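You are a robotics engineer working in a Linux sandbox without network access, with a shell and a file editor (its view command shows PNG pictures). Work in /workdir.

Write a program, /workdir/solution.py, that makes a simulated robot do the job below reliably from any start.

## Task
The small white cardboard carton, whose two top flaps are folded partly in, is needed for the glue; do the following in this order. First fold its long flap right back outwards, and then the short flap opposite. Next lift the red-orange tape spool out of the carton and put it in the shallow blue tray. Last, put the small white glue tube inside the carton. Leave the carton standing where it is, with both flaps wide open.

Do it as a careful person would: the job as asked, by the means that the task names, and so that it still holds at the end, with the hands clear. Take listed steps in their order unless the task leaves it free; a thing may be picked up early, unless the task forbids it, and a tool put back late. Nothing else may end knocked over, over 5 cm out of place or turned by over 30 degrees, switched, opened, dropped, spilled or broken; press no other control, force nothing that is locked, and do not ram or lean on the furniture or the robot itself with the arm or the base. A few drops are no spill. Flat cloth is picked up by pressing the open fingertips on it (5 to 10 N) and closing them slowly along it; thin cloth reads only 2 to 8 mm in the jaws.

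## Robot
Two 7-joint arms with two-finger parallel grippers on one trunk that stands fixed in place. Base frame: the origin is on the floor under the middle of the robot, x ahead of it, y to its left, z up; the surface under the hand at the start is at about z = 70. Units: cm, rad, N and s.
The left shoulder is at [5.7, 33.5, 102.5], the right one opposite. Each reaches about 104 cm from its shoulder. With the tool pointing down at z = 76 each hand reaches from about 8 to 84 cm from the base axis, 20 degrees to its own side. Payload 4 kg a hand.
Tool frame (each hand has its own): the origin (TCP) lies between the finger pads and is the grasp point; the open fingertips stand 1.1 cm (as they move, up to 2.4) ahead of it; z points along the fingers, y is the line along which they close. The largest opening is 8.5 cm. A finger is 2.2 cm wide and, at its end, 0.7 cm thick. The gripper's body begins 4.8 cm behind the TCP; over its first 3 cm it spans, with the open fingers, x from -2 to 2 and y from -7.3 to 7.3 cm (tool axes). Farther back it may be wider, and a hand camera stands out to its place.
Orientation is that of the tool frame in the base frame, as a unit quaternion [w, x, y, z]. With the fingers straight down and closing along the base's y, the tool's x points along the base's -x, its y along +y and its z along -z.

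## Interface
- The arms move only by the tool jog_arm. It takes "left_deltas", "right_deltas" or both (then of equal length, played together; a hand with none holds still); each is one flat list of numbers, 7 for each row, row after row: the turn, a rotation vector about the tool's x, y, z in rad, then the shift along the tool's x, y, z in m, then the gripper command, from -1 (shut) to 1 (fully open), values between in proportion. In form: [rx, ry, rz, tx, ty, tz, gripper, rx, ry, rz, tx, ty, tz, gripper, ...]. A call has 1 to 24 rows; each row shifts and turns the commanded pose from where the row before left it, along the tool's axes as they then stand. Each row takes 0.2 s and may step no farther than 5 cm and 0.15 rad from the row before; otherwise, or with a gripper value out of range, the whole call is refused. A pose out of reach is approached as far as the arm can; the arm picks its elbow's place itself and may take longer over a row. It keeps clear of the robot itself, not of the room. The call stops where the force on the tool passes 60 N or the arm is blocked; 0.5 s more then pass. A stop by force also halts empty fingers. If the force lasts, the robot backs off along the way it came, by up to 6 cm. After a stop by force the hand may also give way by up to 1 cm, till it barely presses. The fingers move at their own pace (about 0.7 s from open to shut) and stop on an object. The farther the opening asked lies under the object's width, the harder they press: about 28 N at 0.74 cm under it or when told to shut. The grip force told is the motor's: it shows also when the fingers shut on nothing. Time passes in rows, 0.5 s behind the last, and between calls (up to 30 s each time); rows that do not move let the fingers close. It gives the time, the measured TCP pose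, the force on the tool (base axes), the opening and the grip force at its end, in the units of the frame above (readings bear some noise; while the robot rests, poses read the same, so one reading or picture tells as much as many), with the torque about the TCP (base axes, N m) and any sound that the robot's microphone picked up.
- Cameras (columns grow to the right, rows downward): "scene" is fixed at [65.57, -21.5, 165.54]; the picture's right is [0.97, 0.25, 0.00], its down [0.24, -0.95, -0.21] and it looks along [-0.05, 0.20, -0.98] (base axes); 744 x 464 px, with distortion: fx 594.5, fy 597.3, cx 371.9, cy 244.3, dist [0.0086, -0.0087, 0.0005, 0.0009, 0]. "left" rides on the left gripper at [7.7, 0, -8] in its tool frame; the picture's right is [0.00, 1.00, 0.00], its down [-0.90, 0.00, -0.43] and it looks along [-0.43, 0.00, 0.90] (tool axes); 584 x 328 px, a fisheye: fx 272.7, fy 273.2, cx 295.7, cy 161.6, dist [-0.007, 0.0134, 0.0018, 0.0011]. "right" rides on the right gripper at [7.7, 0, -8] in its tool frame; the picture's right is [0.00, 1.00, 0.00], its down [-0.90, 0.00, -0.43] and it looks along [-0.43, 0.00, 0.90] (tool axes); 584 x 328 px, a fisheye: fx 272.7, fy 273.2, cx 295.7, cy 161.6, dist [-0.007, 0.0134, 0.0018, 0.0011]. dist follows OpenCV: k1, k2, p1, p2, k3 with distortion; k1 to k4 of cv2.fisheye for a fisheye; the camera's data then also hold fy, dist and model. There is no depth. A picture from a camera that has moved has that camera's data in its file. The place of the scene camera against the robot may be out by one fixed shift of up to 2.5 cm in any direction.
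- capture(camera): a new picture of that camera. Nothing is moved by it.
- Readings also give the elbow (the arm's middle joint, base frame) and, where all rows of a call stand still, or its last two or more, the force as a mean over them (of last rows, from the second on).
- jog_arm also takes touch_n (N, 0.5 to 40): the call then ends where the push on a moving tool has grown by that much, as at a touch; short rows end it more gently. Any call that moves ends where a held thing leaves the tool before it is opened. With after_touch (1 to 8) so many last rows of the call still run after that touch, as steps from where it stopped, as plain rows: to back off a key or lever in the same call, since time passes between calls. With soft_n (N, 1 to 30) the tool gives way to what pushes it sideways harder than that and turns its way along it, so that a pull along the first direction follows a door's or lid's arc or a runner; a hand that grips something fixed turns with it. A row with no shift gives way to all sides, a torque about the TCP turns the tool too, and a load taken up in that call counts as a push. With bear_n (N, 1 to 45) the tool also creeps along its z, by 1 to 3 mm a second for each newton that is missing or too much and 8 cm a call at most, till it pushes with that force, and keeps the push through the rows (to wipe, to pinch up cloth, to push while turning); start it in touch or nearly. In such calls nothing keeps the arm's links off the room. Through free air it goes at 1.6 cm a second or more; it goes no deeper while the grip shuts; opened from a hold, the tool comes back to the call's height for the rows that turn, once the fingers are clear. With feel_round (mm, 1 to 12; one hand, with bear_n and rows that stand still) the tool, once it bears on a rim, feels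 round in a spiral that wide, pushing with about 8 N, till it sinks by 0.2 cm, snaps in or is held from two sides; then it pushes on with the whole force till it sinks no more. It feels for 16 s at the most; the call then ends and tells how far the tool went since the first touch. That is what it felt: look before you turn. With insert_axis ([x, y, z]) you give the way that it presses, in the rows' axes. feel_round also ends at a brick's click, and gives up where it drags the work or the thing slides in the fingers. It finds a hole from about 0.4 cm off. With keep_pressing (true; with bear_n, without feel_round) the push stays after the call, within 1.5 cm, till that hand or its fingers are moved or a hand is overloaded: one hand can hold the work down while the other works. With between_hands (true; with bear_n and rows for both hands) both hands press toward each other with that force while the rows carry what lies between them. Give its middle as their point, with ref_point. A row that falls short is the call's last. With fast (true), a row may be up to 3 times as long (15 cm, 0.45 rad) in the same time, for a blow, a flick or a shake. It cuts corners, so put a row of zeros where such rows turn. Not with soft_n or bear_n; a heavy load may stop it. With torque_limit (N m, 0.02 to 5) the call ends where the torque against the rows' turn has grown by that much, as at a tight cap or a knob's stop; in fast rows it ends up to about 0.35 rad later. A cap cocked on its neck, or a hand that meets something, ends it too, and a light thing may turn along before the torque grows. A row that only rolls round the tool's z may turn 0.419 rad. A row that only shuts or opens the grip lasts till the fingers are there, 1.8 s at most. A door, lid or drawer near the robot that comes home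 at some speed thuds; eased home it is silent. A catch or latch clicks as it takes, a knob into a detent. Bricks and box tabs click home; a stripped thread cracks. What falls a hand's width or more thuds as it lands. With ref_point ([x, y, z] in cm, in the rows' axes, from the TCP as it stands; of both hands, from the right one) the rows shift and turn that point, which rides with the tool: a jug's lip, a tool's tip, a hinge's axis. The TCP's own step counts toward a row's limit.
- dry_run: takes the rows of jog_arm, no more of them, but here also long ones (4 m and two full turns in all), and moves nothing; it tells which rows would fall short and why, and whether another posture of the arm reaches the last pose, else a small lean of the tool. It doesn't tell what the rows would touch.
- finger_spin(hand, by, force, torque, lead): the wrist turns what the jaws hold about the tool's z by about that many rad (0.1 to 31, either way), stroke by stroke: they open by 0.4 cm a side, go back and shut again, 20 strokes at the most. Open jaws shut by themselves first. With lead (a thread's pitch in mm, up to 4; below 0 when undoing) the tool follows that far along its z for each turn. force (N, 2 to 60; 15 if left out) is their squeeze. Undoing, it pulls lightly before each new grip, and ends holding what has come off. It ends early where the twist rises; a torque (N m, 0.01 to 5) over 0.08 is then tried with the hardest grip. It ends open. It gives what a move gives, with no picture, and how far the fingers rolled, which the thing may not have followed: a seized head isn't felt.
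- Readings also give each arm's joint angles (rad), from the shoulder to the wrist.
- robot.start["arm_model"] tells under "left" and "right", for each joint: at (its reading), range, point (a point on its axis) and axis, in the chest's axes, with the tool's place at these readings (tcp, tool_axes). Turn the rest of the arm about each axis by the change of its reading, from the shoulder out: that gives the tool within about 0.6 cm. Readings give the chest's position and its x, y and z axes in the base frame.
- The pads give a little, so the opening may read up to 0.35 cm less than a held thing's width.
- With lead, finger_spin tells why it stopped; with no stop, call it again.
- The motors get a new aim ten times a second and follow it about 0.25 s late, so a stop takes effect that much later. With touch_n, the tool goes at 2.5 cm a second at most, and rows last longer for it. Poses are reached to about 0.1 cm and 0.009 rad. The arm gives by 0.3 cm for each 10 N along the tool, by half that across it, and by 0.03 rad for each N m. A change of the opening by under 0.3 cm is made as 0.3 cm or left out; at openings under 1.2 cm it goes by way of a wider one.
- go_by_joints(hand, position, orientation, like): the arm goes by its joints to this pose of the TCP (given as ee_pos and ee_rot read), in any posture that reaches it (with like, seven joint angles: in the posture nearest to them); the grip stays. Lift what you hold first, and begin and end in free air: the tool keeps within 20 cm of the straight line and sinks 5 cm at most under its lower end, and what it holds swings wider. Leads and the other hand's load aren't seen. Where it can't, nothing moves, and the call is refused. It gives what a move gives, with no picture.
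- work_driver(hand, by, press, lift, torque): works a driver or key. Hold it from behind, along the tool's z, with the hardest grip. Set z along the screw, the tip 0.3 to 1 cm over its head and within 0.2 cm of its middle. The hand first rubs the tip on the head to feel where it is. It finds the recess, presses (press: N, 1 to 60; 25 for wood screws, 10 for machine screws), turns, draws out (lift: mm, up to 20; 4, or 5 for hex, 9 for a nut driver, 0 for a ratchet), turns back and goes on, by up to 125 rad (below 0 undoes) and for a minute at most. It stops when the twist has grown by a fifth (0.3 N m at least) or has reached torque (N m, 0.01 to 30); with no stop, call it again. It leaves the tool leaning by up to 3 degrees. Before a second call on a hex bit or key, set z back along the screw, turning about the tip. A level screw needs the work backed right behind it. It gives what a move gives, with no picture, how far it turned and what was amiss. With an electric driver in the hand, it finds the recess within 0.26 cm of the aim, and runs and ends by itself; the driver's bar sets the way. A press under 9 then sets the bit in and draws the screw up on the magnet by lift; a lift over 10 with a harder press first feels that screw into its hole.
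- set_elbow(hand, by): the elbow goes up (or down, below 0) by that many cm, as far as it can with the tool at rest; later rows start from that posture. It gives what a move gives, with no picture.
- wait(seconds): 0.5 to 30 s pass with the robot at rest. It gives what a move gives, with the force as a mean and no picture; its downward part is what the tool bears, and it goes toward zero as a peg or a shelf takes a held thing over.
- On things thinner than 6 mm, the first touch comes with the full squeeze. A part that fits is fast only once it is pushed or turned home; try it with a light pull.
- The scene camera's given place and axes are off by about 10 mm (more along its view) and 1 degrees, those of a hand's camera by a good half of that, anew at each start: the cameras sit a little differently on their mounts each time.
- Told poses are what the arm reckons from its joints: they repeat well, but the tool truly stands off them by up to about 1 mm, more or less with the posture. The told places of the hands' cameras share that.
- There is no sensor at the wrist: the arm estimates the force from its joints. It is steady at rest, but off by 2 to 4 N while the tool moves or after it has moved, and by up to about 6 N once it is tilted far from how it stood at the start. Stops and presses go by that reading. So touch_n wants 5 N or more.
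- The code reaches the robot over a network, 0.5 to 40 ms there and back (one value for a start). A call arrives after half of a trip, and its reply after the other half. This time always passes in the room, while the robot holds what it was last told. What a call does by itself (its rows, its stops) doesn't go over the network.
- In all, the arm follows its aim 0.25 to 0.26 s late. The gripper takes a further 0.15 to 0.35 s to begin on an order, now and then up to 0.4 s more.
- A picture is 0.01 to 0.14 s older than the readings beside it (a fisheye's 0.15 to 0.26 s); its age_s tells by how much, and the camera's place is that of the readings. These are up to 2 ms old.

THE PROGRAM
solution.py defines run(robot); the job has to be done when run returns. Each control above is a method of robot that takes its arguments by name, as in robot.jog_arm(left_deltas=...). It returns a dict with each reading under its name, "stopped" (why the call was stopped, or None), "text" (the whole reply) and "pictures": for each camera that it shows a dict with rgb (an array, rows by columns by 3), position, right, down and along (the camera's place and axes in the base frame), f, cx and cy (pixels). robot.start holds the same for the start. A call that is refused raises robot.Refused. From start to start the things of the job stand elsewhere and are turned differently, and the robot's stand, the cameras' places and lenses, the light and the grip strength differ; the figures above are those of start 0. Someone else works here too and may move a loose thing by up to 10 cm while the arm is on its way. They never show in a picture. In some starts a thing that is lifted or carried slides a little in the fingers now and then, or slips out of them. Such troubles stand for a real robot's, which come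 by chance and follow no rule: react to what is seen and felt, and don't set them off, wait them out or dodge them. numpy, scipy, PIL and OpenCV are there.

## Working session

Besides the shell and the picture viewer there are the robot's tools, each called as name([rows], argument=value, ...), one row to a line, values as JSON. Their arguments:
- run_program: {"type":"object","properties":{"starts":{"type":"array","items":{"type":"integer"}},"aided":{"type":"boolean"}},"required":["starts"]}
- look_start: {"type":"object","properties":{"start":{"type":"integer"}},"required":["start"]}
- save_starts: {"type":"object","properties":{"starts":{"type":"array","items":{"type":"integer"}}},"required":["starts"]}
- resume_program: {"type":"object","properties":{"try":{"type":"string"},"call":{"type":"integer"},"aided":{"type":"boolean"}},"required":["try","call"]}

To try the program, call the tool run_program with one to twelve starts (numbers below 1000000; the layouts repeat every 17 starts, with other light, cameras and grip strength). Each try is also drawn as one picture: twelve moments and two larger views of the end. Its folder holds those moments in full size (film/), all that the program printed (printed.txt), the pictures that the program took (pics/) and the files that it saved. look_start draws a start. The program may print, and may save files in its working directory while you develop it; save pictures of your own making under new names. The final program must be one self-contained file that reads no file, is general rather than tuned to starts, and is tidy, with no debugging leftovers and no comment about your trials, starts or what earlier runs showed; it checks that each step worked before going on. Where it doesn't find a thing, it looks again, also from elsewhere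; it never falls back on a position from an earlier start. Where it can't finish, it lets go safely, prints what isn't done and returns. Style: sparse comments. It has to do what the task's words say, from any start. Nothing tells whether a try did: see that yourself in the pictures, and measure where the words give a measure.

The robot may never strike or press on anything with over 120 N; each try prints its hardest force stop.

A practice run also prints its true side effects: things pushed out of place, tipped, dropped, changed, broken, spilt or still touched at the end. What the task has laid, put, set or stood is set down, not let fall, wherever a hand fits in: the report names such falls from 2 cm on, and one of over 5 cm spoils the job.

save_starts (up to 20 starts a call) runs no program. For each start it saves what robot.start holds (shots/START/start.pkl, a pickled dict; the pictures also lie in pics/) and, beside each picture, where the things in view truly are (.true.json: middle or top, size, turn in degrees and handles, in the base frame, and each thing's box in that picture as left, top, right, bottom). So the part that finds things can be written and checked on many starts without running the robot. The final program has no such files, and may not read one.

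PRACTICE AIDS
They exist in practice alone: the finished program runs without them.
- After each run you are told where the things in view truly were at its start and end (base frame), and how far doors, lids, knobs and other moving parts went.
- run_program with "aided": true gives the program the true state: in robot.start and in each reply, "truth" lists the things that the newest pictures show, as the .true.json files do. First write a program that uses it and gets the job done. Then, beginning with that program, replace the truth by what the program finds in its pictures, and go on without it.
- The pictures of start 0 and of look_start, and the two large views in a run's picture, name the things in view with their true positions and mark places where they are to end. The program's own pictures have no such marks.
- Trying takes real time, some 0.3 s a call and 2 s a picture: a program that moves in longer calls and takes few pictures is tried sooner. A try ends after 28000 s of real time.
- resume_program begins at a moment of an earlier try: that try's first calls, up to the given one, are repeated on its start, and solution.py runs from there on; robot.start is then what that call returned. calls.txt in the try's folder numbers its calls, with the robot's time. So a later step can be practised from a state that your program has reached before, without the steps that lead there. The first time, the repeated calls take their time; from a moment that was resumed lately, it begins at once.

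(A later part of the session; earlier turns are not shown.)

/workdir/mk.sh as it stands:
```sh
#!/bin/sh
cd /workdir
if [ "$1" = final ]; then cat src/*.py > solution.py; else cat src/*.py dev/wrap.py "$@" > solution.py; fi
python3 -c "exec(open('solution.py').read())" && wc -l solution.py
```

```bash
cd /workdir && ./mk.sh final && cat solution.py | sed -n 1,620p
```

```text
1236 solution.py
"""Open the carton's flaps, move the tape spool to the blue tray, lay the glue tube in the carton.

Lengths are in cm and angles in rad. Things are found with the hand cameras, whose
mounts are first calibrated on the fingers that they see.
"""
from copy import copy
from dataclasses import dataclass, field, replace
from functools import cached_property, partial
from itertools import chain

import cv2
import numpy as np
from scipy import ndimage
from scipy.spatial.transform import Rotation

rad = np.radians
X, Y, UP = np.eye(3)
DOWN = np.diag([-1., 1., -1.])
TABLE = 70.0
AREA = (35, 100), (-70, 70)

SHOULDER = {'left': np.array([6., 33., 102.5]), 'right': np.array([6., -33., 102.5])}
HAND_LENGTH = 30.95
STRETCH = 73.3
WIDE = 8.5
CRUISE = 18.0
POSTS = (72, 22), (72, -22), (60, 2), (80, -2), (56, 45), (56, -45), (76, 42), (76, -42)
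FINGER_EDGES = [((-1.1, 0.05, -3.4), (-1.1, 0.05, -0.7), 27), ((-0.6, 0.047, 0), (0.6, 0.047, 0), 15),
                ((1.0, 0.1, -0.185), (1.0, 0.52, -0.18), 14), ((0.7, 1.393, -1.3), (0.7, 1.393, -3.1), 18),
                ((1.3, 2.35, -4.66), (1.3, 2.65, -4.66), 10), ((1.3, 3.084, -5.2), (1.3, 2.962, -6.2), 12)]

BOX_L, BOX_W, BOX_H = 7.64, 5.1, 4.15
FLAP_NAME, FLAP_SIDE, FLAP_LENGTH = ('long flap', 'short flap'), (1, -1), (6.25, 4.02)
FLAP_TAPER = 0.03, 0.43
FOLDED_IN, FOLDED_OUT, WIDE_OPEN = rad(125), rad(4), rad(16)
MOUTH = 3.62, 2.39, 4.12
SPOOL_R, HOLE_R, SPOOL_H, FLANGE = 2.25, 1.2, 2.6, 0.27
LEANING, ON_EDGE = rad(14), rad(62)
TRAY_L, TRAY_W, TRAY_H = 19.0, 13.0, 2.4
TUBE_L, TUBE_W = 6.2, 1.2
TUBE_STATIONS = -3.1, -2.2, -1., 1.5, 1.7, 2.2, 2.3, 3.1
TUBE_RADII = (0.7, 0.62, 0.61, 0.6, 0.33, 0.33, 0.19, 0.12), (0.08, 0.33, 0.54, 0.6, 0.33, 0.33, 0.19, 0.12)
CAN_H = 14.0
CARRY = BOX_H + 1.25
STRAY, SHADE = 14.0, 10.0
GAIN = {'white': 1.3, 'light': 4., 'orange': 3.}


class Failed(Exception):
    pass


def wrap(a):
    return (a + np.pi) % (2 * np.pi) - np.pi


def unit(v):
    return v / np.linalg.norm(v, axis=-1, keepdims=True)


def turn(v):
    return Rotation.from_rotvec(v).as_matrix()


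def heading(a):
    return np.array([np.cos(a), np.sin(a), 0.])


def azimuth(v):
    return np.arctan2(v[1], v[0])


def flat(v):
    return np.array([v[0], v[1], 0.])


def at_height(p, h):
    return np.array([p[0], p[1], TABLE + h])


def tool(yaw, lean=(0, 0, 0)):
    return turn(lean) @ turn(yaw * UP) @ DOWN


def yaw_and_lean(R):
    axis = np.cross(-UP, R[:, 2])
    s = np.linalg.norm(axis)
    lean = axis / s * np.arctan2(s, -R[2, 2]) if s > 1e-9 else np.zeros(3)
    return azimuth((turn(-lean) @ R @ DOWN)[:, 0]), lean


def lean_sine(R):
    return np.hypot(*R[:2, 2])


def apart(p, q):
    return np.linalg.norm((p - q)[..., :2], axis=-1)


def tip_ahead(opening):
    """How far the fingertips stand ahead of the TCP."""
    return np.sqrt(5.75 ** 2 - (opening / 2 - 0.65) ** 2) - 3.37


def lattice(*axes):
    return np.stack(np.meshgrid(*axes, indexing='ij'), -1)


def along_edge(a, b, count, margin=0.3):
    """Rows of (point, direction) on a straight edge."""
    a, b = np.asarray(a, float), np.asarray(b, float)
    length = np.linalg.norm(b - a)
    s = np.linspace(margin, length - margin, count)[:, None]
    d = (b - a) / length
    return np.hstack([a + s * d, 0 * s + d])


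def finger_parts(opening):
    """Corner points of the convex parts of both fingers, in the tool frame."""
    h, t = opening / 2, tip_ahead(opening)
    knee = np.array([6.2, -8.7]) if opening > 7 else np.array([5.6, -7.0])
    outlines = [(1.1, [(h, t), (h + .65, t), (h, t - 3.8), (h + .65, t - 3.8)]),
                (0.7, [(h + .6, t - .6), (h + 1.35, t - .7), (h + 1.35, t - 4), (h + .6, t - 4)]),
                (1.4, [(h, t - 4), (h + 1.3, t - 3.8), (h + 3.0, t - 4.5), knee + (1.2, 0),
                       (0.7, -8), (max(h - 1.8, 0), t - 6)])]
    return [np.array([(x, s * y, z) for y, z in outline for x in (-half, half)])
            for half, outline in outlines for s in (1, -1)]


class View:
    """A hand camera's picture, with the tool pose at which it was taken."""

    def __init__(self, picture, tcp, R, opening, held=None):
        self.tcp, self.R, self.opening, self.held = tcp, R, opening, held
        self.focal = np.array([picture['f'], picture.get('fy', picture['f'])])
        self.centre = np.array([picture['cx'], picture['cy']])
        self.dist = np.asarray(picture['dist'], float)[:4]
        axes = np.array([picture[k] for k in ('right', 'down', 'along')], float).T
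        self.told = np.r_[R.T @ (picture['position'] - tcp), Rotation.from_matrix(R.T @ axes).as_rotvec()]
        self.mount = self.told

        rgb = cv2.GaussianBlur(np.asarray(picture['rgb'], np.float32), (0, 0), 0.7) + 2
        grey, coolness = rgb.mean(2), rgb[..., 2] / rgb[..., 0]
        self.lens = ndimage.binary_erosion(cv2.blur(grey, (5, 5)) > 6, iterations=4)
        bright = grey > np.median(grey[self.lens])
        table = bright & (coolness < 1.13 * np.percentile(coolness[bright], 20))
        r, g, b = np.moveaxis(rgb / np.median(rgb[table], 0), -1, 0)
        self.light = (r + g + b) / 3
        self.blue = (b > 1.65 * r) & (g > 1.15 * r)
        white = np.where(self.blue, 0, cv2.GaussianBlur(b - r, (0, 0), 0.7).clip(-0.2, 0.5) / 0.1)
        fringe = ndimage.binary_dilation(self.blue, iterations=4)
        self.white = np.where(fringe, ndimage.grey_opening(white, size=6), white)
        self.orange = np.maximum(r - 1.25 * g, 0)
        self.pale = np.where(fringe, 0, np.log(np.minimum(r, b)))

    @property
    def eye(self):
        return self.tcp + self.R @ self.mount[:3]

    def from_tool(self, points, mount=None):
        mount = self.mount if mount is None else mount
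        c = (points - mount[:3]) @ turn(mount[3:])
        r = np.hypot(c[..., 0], c[..., 1]) + 1e-12
        t = np.arctan2(r, c[..., 2])
        bent = t * np.polyval([*self.dist[::-1], 1], np.minimum(t, 1.4) ** 2)
        return c[..., :2] * (bent / r)[..., None] * self.focal + self.centre

    def project(self, points):
        return self.from_tool((points - self.tcp) @ self.R)

    def cover(self, tool_points):
        pairs = (tool_points[:, None] + tool_points[None]).reshape(-1, 3) / 2
        hull = cv2.convexHull(np.clip(self.from_tool(pairs), -2000, 2000).astype(np.int32))
        return cv2.fillConvexPoly(np.zeros(self.light.shape, np.uint8), hull, 1) > 0

    def unhidden(self, parts):
        hidden = ndimage.binary_dilation(np.any([self.cover(p) for p in parts], 0), iterations=4)
        return (self.lens & ~hidden).astype(np.float32)

    @cached_property
    def clear(self):
        """Where neither the gripper nor its load hides the room."""
        return self.unhidden(finger_parts(self.opening) + ([] if self.held is None else [self.held]))

    def without(self, faces):
        """The same view, with these faces in the room counted as hiding it."""
        view = copy(self)
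        view.clear = self.clear * self.unhidden([(face - self.tcp) @ self.R for face in faces])
        return view

    def in_shade(self):
        """The same view, with narrow bright things counted as white: in shade they lose their tint."""
        view, size = copy(self), int(2.2 * self.focal[0] / (self.eye[2] - TABLE))
        view.white = np.maximum(5 * ndimage.white_tophat(self.pale, size) - 0.45, 0)
        return view

    def from_above(self, image, height, cell):
        """The image laid out on a level plane over the table, zero where it isn't seen."""
        grid = lattice(np.arange(*AREA[0], cell), np.arange(*AREA[1], cell), [TABLE + height])[:, :, 0]
        return grid, sample(image * self.clear, self.project(grid))


def sample(image, uv):
    return ndimage.map_coordinates(image.astype(np.float32, copy=False), [uv[..., 1], uv[..., 0]], order=1)


def pixels_and_normals(project, edges):
    uv = project(edges[..., :3])
    t = unit(project(edges[..., :3] + 0.02 * edges[..., 3:]) - uv + 1e-9)
    return uv, np.stack([-t[..., 1], t[..., 0]], -1)


def nearest_rise(image, uv, normal, span):
    """The strongest rise near each pixel along its normal: how far off, and how high."""
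    s = np.arange(-span - 3, span + 3.01, 0.5)
    profile = sample(image, uv[:, None] + s[:, None] * normal[:, None])
    slope = np.maximum(8 * ndimage.gaussian_filter1d(profile, 1.4, axis=1, order=1), 0)
    peak = (slope >= np.roll(slope, 1, 1)) & (slope >= np.roll(slope, -1, 1)) & (abs(s) <= span)
    k = np.argmax(peak * np.sqrt(slope) * np.exp(-0.5 * (s / span) ** 2), 1).clip(1, len(s) - 2)
    a, b, c = (slope[np.arange(len(k)), k + d] for d in (-1, 0, 1))
    return s[k] + 0.25 * np.clip((a - c) / np.minimum(a - 2 * b + c, -1e-9), -1, 1), b * peak.any(1)


def refine(model, guess, sigma, spans):
    """Fit parameters with a zero-mean prior, so that the model's edges lie on rises in the pictures.

    model(params) lists (image, pixels, normals, weights).
    """
    params, free = np.array(guess, float), np.flatnonzero(sigma)
    stiff = np.asarray(sigma, float)[free] ** -2

    def pixels(p):
        return np.vstack([part[1] for part in model(p)])
    for span in spans:
        parts = model(params)
        uv, normal, seen = (np.concatenate([part[k] for part in parts]) for k in (1, 2, 3))
        miss, height = np.hstack([nearest_rise(*part[:3], span) for part in parts])
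        weight = seen * np.minimum(height, 1) ** 2
        J = np.stack([np.sum((pixels(params + 1e-3 * e) - uv) * normal, 1) for e in np.eye(len(params))[free]], 1) * 1e3
        step = np.zeros(len(free))
        for _ in range(8):
            w = weight / (1 + ((miss - J @ step) / (0.25 * span)) ** 2)
            step = np.linalg.solve(J.T * w @ J + np.diag(stiff), J.T * w @ miss - stiff * params[free])
        params[free] += step
    return params


def finger_edges(opening):
    """Outline edges of the open fingers, directed so that their normals point out of them."""
    h, t = opening / 2, tip_ahead(opening)
    edges = []
    for side in (1, -1):
        for a, b, count in FINGER_EDGES:
            a, b = ([x, side * (h + y), t + z] for x, y, z in ((b, a) if side > 0 else (a, b)))
            edges.append(along_edge(a, b, count, 0))
    return np.vstack(edges)


def calibrate(views):
    """The camera's place on the tool that puts the fingers where the pictures show them."""
    told = views[0].told
    pairs = [(v, finger_edges(v.opening)) for v in views]
    shifts = lattice(*[np.arange(-1.65, 1.66, 0.15)] * 3).reshape(-1, 3)
    score = 0
    for v, edges in pairs[-2:]:
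        uv, normal = pixels_and_normals(lambda p: v.from_tool(p - shifts[:, None], told), edges[None, ::3])
        dim = np.log(cv2.GaussianBlur(v.light, (0, 0), 1.5).clip(0.15, 0.8))
        score += (sample(dim, uv + 3 * normal) - sample(dim, uv - 3 * normal)).clip(-0.7, 0.7).mean(1)

    def model(change):
        return [(v.light / 0.25, *pixels_and_normals(lambda p: v.from_tool(p, told + change), e), np.ones(len(e)))
                for v, e in pairs]
    guess = np.r_[shifts[np.argmax(score)], 0, 0, 0]
    return told + refine(model, guess, [0.5] * 3 + [0.008] * 3, (7, 4, 2.5, 2, 2))


@dataclass
class Thing:
    """A pose; p is the middle of a spool or tube, and of the underside of a carton or tray."""
    p: np.ndarray
    R: np.ndarray
    flaps: np.ndarray = field(default_factory=lambda: np.zeros(2))
    match: float = 0.

    @property
    def axis(self):
        return self.R[:, 0]

    @property
    def across(self):
        return self.R[:, 1]

    @property
    def yaw(self):
        return azimuth(self.axis)

    @property
    def tilt(self):
        return np.arccos(min(abs(self.R[2, 2]), 1))

    def world(self, points):
        return self.p + np.asarray(points) @ self.R.T

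    def local(self, points):
        return (points - self.p) @ self.R

    def nudged(self, d):
        return Thing(self.world(d[:3]), self.R @ turn(d[3:6]), self.flaps + d[6:])


def flap_direction(k, angle):
    return np.array([0, FLAP_SIDE[k] * np.cos(angle), np.sin(angle)])


def rectangle(half_x, half_y, z):
    return np.array([(half_x, half_y, z), (-half_x, half_y, z), (-half_x, -half_y, z), (half_x, -half_y, z)])


def carton_faces(carton):
    """The corners of the floor, the four walls and the two flaps."""
    low, high = (rectangle(BOX_L / 2, BOX_W / 2, z) for z in (0, BOX_H))
    faces = [low] + [[low[k - 1], low[k], high[k], high[k - 1]] for k in range(4)]
    for k in (0, 1):
        a, b = high[2 * k:2 * k + 2]
        reach, taper = FLAP_LENGTH[k] * flap_direction(k, carton.flaps[k]), FLAP_TAPER[k] * unit(b - a)
        faces.append([a, b, b + reach - taper, a + reach + taper])
    return np.array(faces)


def first_hit(faces, eye, points):
    """Where the rays from the eye through the points first meet a face, as a share of the way."""
    corners, rays = faces - eye, points - eye
    sides = np.einsum('nk,fck->nfc', rays, np.cross(corners, np.roll(corners, -1, 1)))
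    normal = np.cross(faces[:, 1] - faces[:, 0], faces[:, 3] - faces[:, 0])
    t = np.sum(corners[:, 0] * normal, 1) / (rays @ normal.T + 1e-9)
    return np.where((t > 0) & (np.all(sides >= 0, 2) | np.all(sides <= 0, 2)), t, np.inf).min(1)


def border(corners, count=12):
    return np.vstack([along_edge(a, b, count) for a, b in zip(corners, np.roll(corners, -1, 0))])


def carton_outline(carton, eye):
    """(channel, edges, seen) for the silhouette and for the inner rim."""
    faces = carton_faces(carton)
    edges = np.vstack([border(face) for face in faces[1:]])
    points = edges[:, :3]
    side = 0.2 * unit(np.cross(points - eye, edges[:, 3:]))
    inward = 1. * np.isfinite(first_hit(faces, eye, points + side)) - np.isfinite(first_hit(faces, eye, points - side))
    edges[:, 3:] *= inward[:, None]
    rim = border(rectangle(*MOUTH))
    open_above = np.all([first_hit(faces, eye, rim[:, :3] * scale) > 0.995 for scale in (1, (0.85, 0.8, 1))], 0)
    return [('white', edges, (inward != 0) & (first_hit(faces, eye, points) > 0.99)), ('light', rim, open_above)]


def circle(radius, z, sense):
    out = np.array([heading(a) for a in np.arange(0, 2 * np.pi, np.pi / 18)])
    return np.hstack([radius * out + z * UP, sense * np.cross(out, UP)])


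def spool_outline(spool, eye):
    """The upper flange of a spool that lies flat; the spool's z is its axis."""
    edges = np.vstack([circle(SPOOL_R, SPOOL_H / 2, 1), circle(HOLE_R, SPOOL_H / 2, -1)])
    return [('orange', edges, np.ones(len(edges), bool))]


def tilted_spool_outline(spool, eye):
    """The upper parts of both flanges."""
    rims = circle(SPOOL_R, 0, 1)[:, :3]
    front, edges, seen = unit(rims) @ eye > SPOOL_R + 0.3 * abs(eye[2]), [], []
    back = unit(rims) @ eye < SPOOL_R
    for end in (1, -1):
        faced = end * eye[2] > SPOOL_H / 2
        edges.append(circle(SPOOL_R, end * SPOOL_H / 2, end if faced else -end))
        edges.append(circle(SPOOL_R, end * (SPOOL_H / 2 - FLANGE), end))
        seen += [back if faced else front, front]
    edges = np.vstack(edges)
    return [('orange', edges, np.hstack(seen) & (spool.world(edges[:, :3])[:, 2] > spool.p[2] + 0.4))]


def tube_outline(tube, eye, roll):
    """The tube's x runs from the crimp to the nozzle; roll is the crimp's turn out of the level."""
    side, crimp = unit(np.cross(X, -eye)), np.array([0, np.cos(roll), np.sin(roll)])
    facing = crimp @ side
    x = np.r_[np.linspace(-2.8, 1.2, 9), 1.8, 2.0, 2.35, 2.5, 2.65, 2.8, 2.95]
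    wide, thin = (np.interp(x, TUBE_STATIONS, radii) for radii in TUBE_RADII)
    spine, out = np.outer(x, X), np.outer(np.hypot(wide * facing, thin * np.sqrt(1.001 - facing ** 2)), side)
    edges = [np.hstack([spine + s * out, 0 * spine + s * X]) for s in (1, -1)]
    edges += [along_edge(x * X + (y + 0.04) * side, x * X + (y - 0.04) * side, count, 0)
              for x, y, count in ((3.12, 0, 4), (1.57, 0.46, 2), (1.57, -0.46, 2))]
    half = np.copysign(0.5, facing) * crimp
    edges = np.vstack(edges + [along_edge(-3.17 * X - half, -3.17 * X + half, 6, 0)])
    return [('white', edges, (edges[:, 0] > -3) | (abs(facing) > 0.5))]


def seen_edges(view, thing, outline):
    parts = []
    for channel, edges, visible in outline(thing, thing.local(view.eye)):
        uv, normal = pixels_and_normals(lambda p: view.project(thing.world(p)), edges)
        parts.append((getattr(view, channel) * GAIN[channel], uv, normal, visible * (sample(view.clear, uv) > 0.9)))
    return parts


def agreement(view, thing, outline):
    """The share of the outline that the picture shows, where at least two thirds should be in sight."""
    matched = seen = 0
    for image, uv, normal, weight in seen_edges(view, thing, outline):
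        miss, height = nearest_rise(image, uv, normal, 3)
        matched += np.sum(weight * (abs(miss) < 1.6) * np.clip(2 * height - 0.4, 0, 1))
        seen += weight.sum()
    visible = sum(part[2].sum() for part in outline(thing, thing.local(view.eye)))
    return matched / max(seen, 0.66 * visible, 1)


def fit(views, thing, outline, sigma, spans=(8, 5, 3, 2, 2)):
    """sigma: how far the thing may be off along and about its own axes, and at its two flaps."""
    def model(d):
        return [part for v in views for part in seen_edges(v, thing.nudged(d), outline)]
    thing = thing.nudged(refine(model, np.zeros(8), sigma, spans))
    return replace(thing, match=np.mean([agreement(v, thing, outline) for v in views]))


def best_shift(view, thing, outline, reach, cell):
    """The level shift at which the outline's first part best parts inside from outside, and its score."""
    channel, edges, seen = outline(thing, thing.local(view.eye))[0]
    shifts = lattice(*[np.arange(-reach, reach + 0.01, cell)] * 2, [0]).reshape(-1, 3)
    edges = edges[seen][::1 + seen.sum() // 60]
    normal = pixels_and_normals(lambda p: view.project(thing.world(p)), edges)[1]
    uv = view.project(thing.world(edges[:, :3]) + shifts[:, None])
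    gap = 0.8 * cell * view.focal[0] / np.linalg.norm(view.eye - thing.p) * normal
    image = getattr(view, channel)
    rise = (sample(image, uv + gap) - sample(image, uv - gap)).clip(-1, 1.5) * sample(view.clear, uv)
    score = rise.mean(1)
    return score.max(), replace(thing, p=thing.p + shifts[np.argmax(score)])


def rectangles(grid, image, length, width, margin, count, pool, near, within):
    """The places and turns at which a rectangle stands out most from what is beside it."""
    cell = grid[1, 0, 0] - grid[0, 0, 0]
    n = int((np.hypot(length, width) / 2 + 2 * margin) / cell) + 1
    offsets = lattice(*[np.arange(-n, n + 1) * cell] * 2, [0])[:, :, 0]
    yaws, scores = rad(np.arange(0, 180, 7.5)), []
    for yaw in yaws:
        u, v = offsets @ heading(yaw), offsets @ heading(yaw + np.pi / 2)
        along, across = abs(u) < length / 2, abs(v) < width / 2
        zones = [along & across] + [inside & (abs(s * w - half - 0.7 * margin) < margin / 2) for s in (1, -1)
                                    for w, half, inside in ((u, length / 2, across), (v, width / 2, along))]
        means = [cv2.filter2D(image, -1, np.float32(z / z.sum()), borderType=cv2.BORDER_CONSTANT) for z in zones]
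        scores.append(means[0] - pool(means[1:], 0))
    best, found = np.where(apart(grid, near) < within, np.max(scores, 0), -np.inf), []
    for _ in range(count):
        i, j = np.unravel_index(np.argmax(best), best.shape)
        found.append(Thing(grid[i, j], turn(yaws[np.argmax([s[i, j] for s in scores])] * UP), match=best[i, j]))
        best[apart(grid, grid[i, j]) < 0.7 * length] = -np.inf
    return found


def find_tray(view):
    grid, blue = view.from_above(2. * view.blue - 1, 0.75 * TRAY_H, 0.5)
    tray = rectangles(grid, blue, TRAY_L, TRAY_W, 2., 1, np.mean, view.tcp, 60)[0]
    inside = np.all(abs(tray.local(grid)[..., :2]) < (TRAY_L / 2 - 1, TRAY_W / 2 - 1), -1)
    seen = blue[inside][abs(blue[inside]) > 0.9]
    if len(seen) > 0.3 * inside.sum() and np.mean(seen > 0) > 0.7:
        return replace(tray, p=at_height(tray.p, 0), match=len(seen) / inside.sum())


def fit_carton(view, carton):
    return fit([view], carton, carton_outline, [1, 1, 0, 0, 0, 0.1, 0.05, 0.05])


def with_best_flaps(view, carton):
    """Each flap at the angle whose outline the picture shows best."""
    def score(c):
        return sum(np.sum(seen * ((sample(image, uv + 2.5 * n) - sample(image, uv - 2.5 * n)).clip(0, 1) - 0.6))
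                   for image, uv, n, seen in seen_edges(view, c, carton_outline))
    for k in (0, 1):
        options = [np.where(np.arange(2) == k, a, carton.flaps) for a in rad(np.arange(0, 176, 4))]
        carton = max((replace(carton, flaps=f) for f in options), key=score)
    return carton


def find_carton(view, flaps, near=None, any_way=False):
    """The best fit for the carton with flaps at about these angles; tried first where it was last seen."""
    def settled(carton, reach, cell):
        return fit_carton(view, best_shift(view, carton, carton_outline, reach, cell)[1])

    def best():
        return max(found, key=lambda c: c.match * (apart(c.p, middle) < within))
    found, yaws = [], rad(np.arange(0, 360, 10))
    middle, within = (view.tcp, 38) if near is None else (near.p, STRAY)
    if not any_way:
        found, yaws = [settled(replace(near, flaps=flaps), 1.5, 0.5)], near.yaw + rad(np.arange(-70, 71, 10))
        if best().match < 0.85:
            found.append(fit_carton(view, with_best_flaps(view, best())))
    if any_way or best().match < 0.8:
        across = BOX_W + np.maximum(np.cos(flaps), 0) @ FLAP_LENGTH
        grid, white = view.from_above((view.white * (view.light > 0.5)).clip(-0.5, 2), BOX_H, 0.5)
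        for spot in rectangles(grid, white, max(0.8 * across, BOX_L), BOX_L, 2., 3, np.mean, middle, within + 3):
            turns = [Thing(at_height(spot.p, 0), turn(a * UP), flaps) for a in yaws]
            ranked = sorted((best_shift(view, c, carton_outline, 5.6, 0.7) for c in turns), key=lambda e: -e[0])
            found += [settled(c, 0.7, 0.35) for _, c in ranked[:4]]
            if best().match > 0.8:
                break
        if any_way:
            found.append(settled(replace(best(), R=turn(np.pi * UP) @ best().R), 2., 0.4))
        if best().match < 0.85:
            found.append(fit_carton(view, with_best_flaps(view, best())))
    return replace(best(), match=best().match * (apart(best().p, middle) < within))


def fit_tube(view, spot, yaw, roll):
    slope, outline = (0.57 - 0.65 * np.sin(roll)) / 4.6, partial(tube_outline, roll=roll)
    turns = [Thing(at_height(spot, 0.57 - 1.5 * slope), turn((yaw + a) * UP) @ turn(-slope * Y))
             for a in rad(np.arange(-15, 16, 5))]
    tube = max((best_shift(view, t, outline, 1.65, 0.15) for t in turns), key=lambda e: e[0])[1]
    return fit([view], tube, outline, [0.4, 0.2, 0, 0, 0, 0.08, 0, 0], (4, 3, 2))


def find_tubes(view, near, within):
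    """What may be the tube; a match counts only as far as there is plain table round it."""
    grid, white = view.from_above(view.white.clip(-1.5, 1.5), 0.5, 0.25)
    found = []
    for spot in rectangles(grid, white, TUBE_L - 1.2, TUBE_W - 0.2, 1., 4, np.max, near, within):
        ways = [fit_tube(view, spot.p, spot.yaw + a, roll) for a in (0, np.pi) for roll in rad([0, 55, 90, 125])]
        tube = max(ways, key=lambda t: t.match)
        ring = view.project(tube.world(border(rectangle(TUBE_L / 2 + 0.8, TUBE_W / 2 + 0.7, 0))[:, :3]))
        tint = sample(view.white, ring[sample(view.clear, ring) > 0.9])
        plain = np.sum(abs(tint - np.median(np.r_[tint, 0]).clip(-0.8, 0.4)) < 1.1) / max(len(tint), 0.6 * len(ring))
        found.append(replace(tube, match=tube.match * plain ** 2))
        if found[-1].match > 0.85:
            break
    return found


def tube_inside(view, carton):
    """Whether a bright, yellowish ridge runs along the carton's floor."""
    uv = view.project(carton.world(lattice(np.arange(-2.6, 2.61, 0.1), np.arange(-2.3, 2.31, 0.1), [0.6])[:, :, 0]))
    light = sample(view.light, uv).clip(0.05)
    floor = cv2.GaussianBlur(np.log(light) - sample(view.white, uv) / light / 8, (0, 0), 1.5)
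    ridge = floor[:, 7:-7] - np.maximum(floor[:, :-14], floor[:, 14:])
    return np.percentile(ridge.max(1), 70) > 0.12


def resting_spool(p, axis):
    height = SPOOL_R * np.hypot(*axis[:2]) + SPOOL_H / 2 * abs(axis[2])
    level = heading(azimuth(axis) + np.pi / 2)
    return Thing(at_height(p, height + 0.1), np.array([level, np.cross(axis, level), axis]).T)


def find_spool(view, near, within, can, least=0.55):
    """The spool, flat or else at any tilt, no farther than `within` from a place."""
    def best(spot, axes, outline, sigma):
        placed = [best_shift(view, resting_spool(spot, a), outline, 2.4, 0.2) for a in axes]
        ranked = sorted(placed, key=lambda e: -e[0])
        return max((fit([view], s, outline, sigma, (5, 3, 2, 2)) for _, s in ranked[:5]), key=lambda s: s.match)
    grid, orange = view.from_above(view.orange.clip(0, 0.5), SPOOL_H, 0.25)
    orange = cv2.GaussianBlur(orange, (0, 0), 6) * (apart(grid, near) < within)
    tilts = [UP * np.cos(t) + heading(a) * np.sin(t) for t in rad([25, 45, 67, 90]) for a in rad(np.arange(0, 360, 20))]
    for _ in range(6):
        if orange.max() < 0.005:
            return None
        spot = grid[np.unravel_index(np.argmax(orange), orange.shape)]
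        orange[apart(grid, spot) < 5] = 0
        sight = np.linspace(spot, view.eye, 30)
        if np.any(apart(sight[sight[:, 2] < TABLE + CAN_H, None], can) < 4):
            continue
        level = best(spot, [UP], spool_outline, [1, 1, 0.05, 0, 0, 0, 0, 0])
        tilted = best(spot, tilts, tilted_spool_outline, [1, 0.2, 0.2, 0.3, 0.3, 0, 0, 0])
        spool = level if level.match > max(tilted.match - 0.3, least) else tilted
        if spool.match > least:
            return spool


def find_can(view):
    """Points over the table where the top of the red can may be."""
    grid, red = view.from_above(view.orange > 0.1, CAN_H / 2, 1.)
    return grid[(red > 0.5) & (cv2.blur(red, (5, 5)) > 0.17)] + CAN_H / 2 * UP


class Hand:
    def __init__(self, robot, side):
        self.robot, self.side = robot, side
        self.shoulder = SHOULDER[side]
        self.sign = 1 if side == 'left' else -1
        self.read(robot.start)
        self.opening = min(self.width, WIDE)
        self.load = None
        self.mount = None
        self.finger_views = []

    def read(self, reply):
        w, x, y, z = reply[self.side + '_ee_rot']
        self.p = np.array(reply[self.side + '_ee_pos'], float)
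        self.R = Rotation.from_quat([x, y, z, w]).as_matrix()
        self.width = reply[self.side + '_grip_width']
        self.roll = reply[self.side + '_joint angles'][6]
        self.stopped = reply.get('stopped')

    @property
    def yaw(self):
        return yaw_and_lean(self.R)[0]

    @property
    def holding(self):
        return self.width > self.opening + 0.25

    def facing(self, p, direction):
        """The yaw that lays the tool's x along a line through p, the camera away from the shoulder."""
        return azimuth(direction * np.copysign(1, direction @ (self.shoulder - p)))

    def stretch(self, p, R):
        return np.linalg.norm(p - HAND_LENGTH * R[:, 2] - self.shoulder, axis=-1).max()

    def leaned(self, points, R, ahead=0., axis=None, limit=STRETCH - 1):
        """R, leaned just so far that the tool's point `ahead` of the TCP reaches all the points."""
        towards = np.cross(unit(flat(np.reshape(points, (-1, 3)).mean(0) - self.shoulder)), UP)
        axis = towards if axis is None else axis * np.copysign(1, axis @ towards)
        options = [turn(a * axis) @ R for a in rad(np.arange(0, 55, 0.5))]
        needs = np.array([self.stretch(points - ahead * Q[:, 2], Q) for Q in options])
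        return options[np.argmin(np.maximum(needs, limit))]
```

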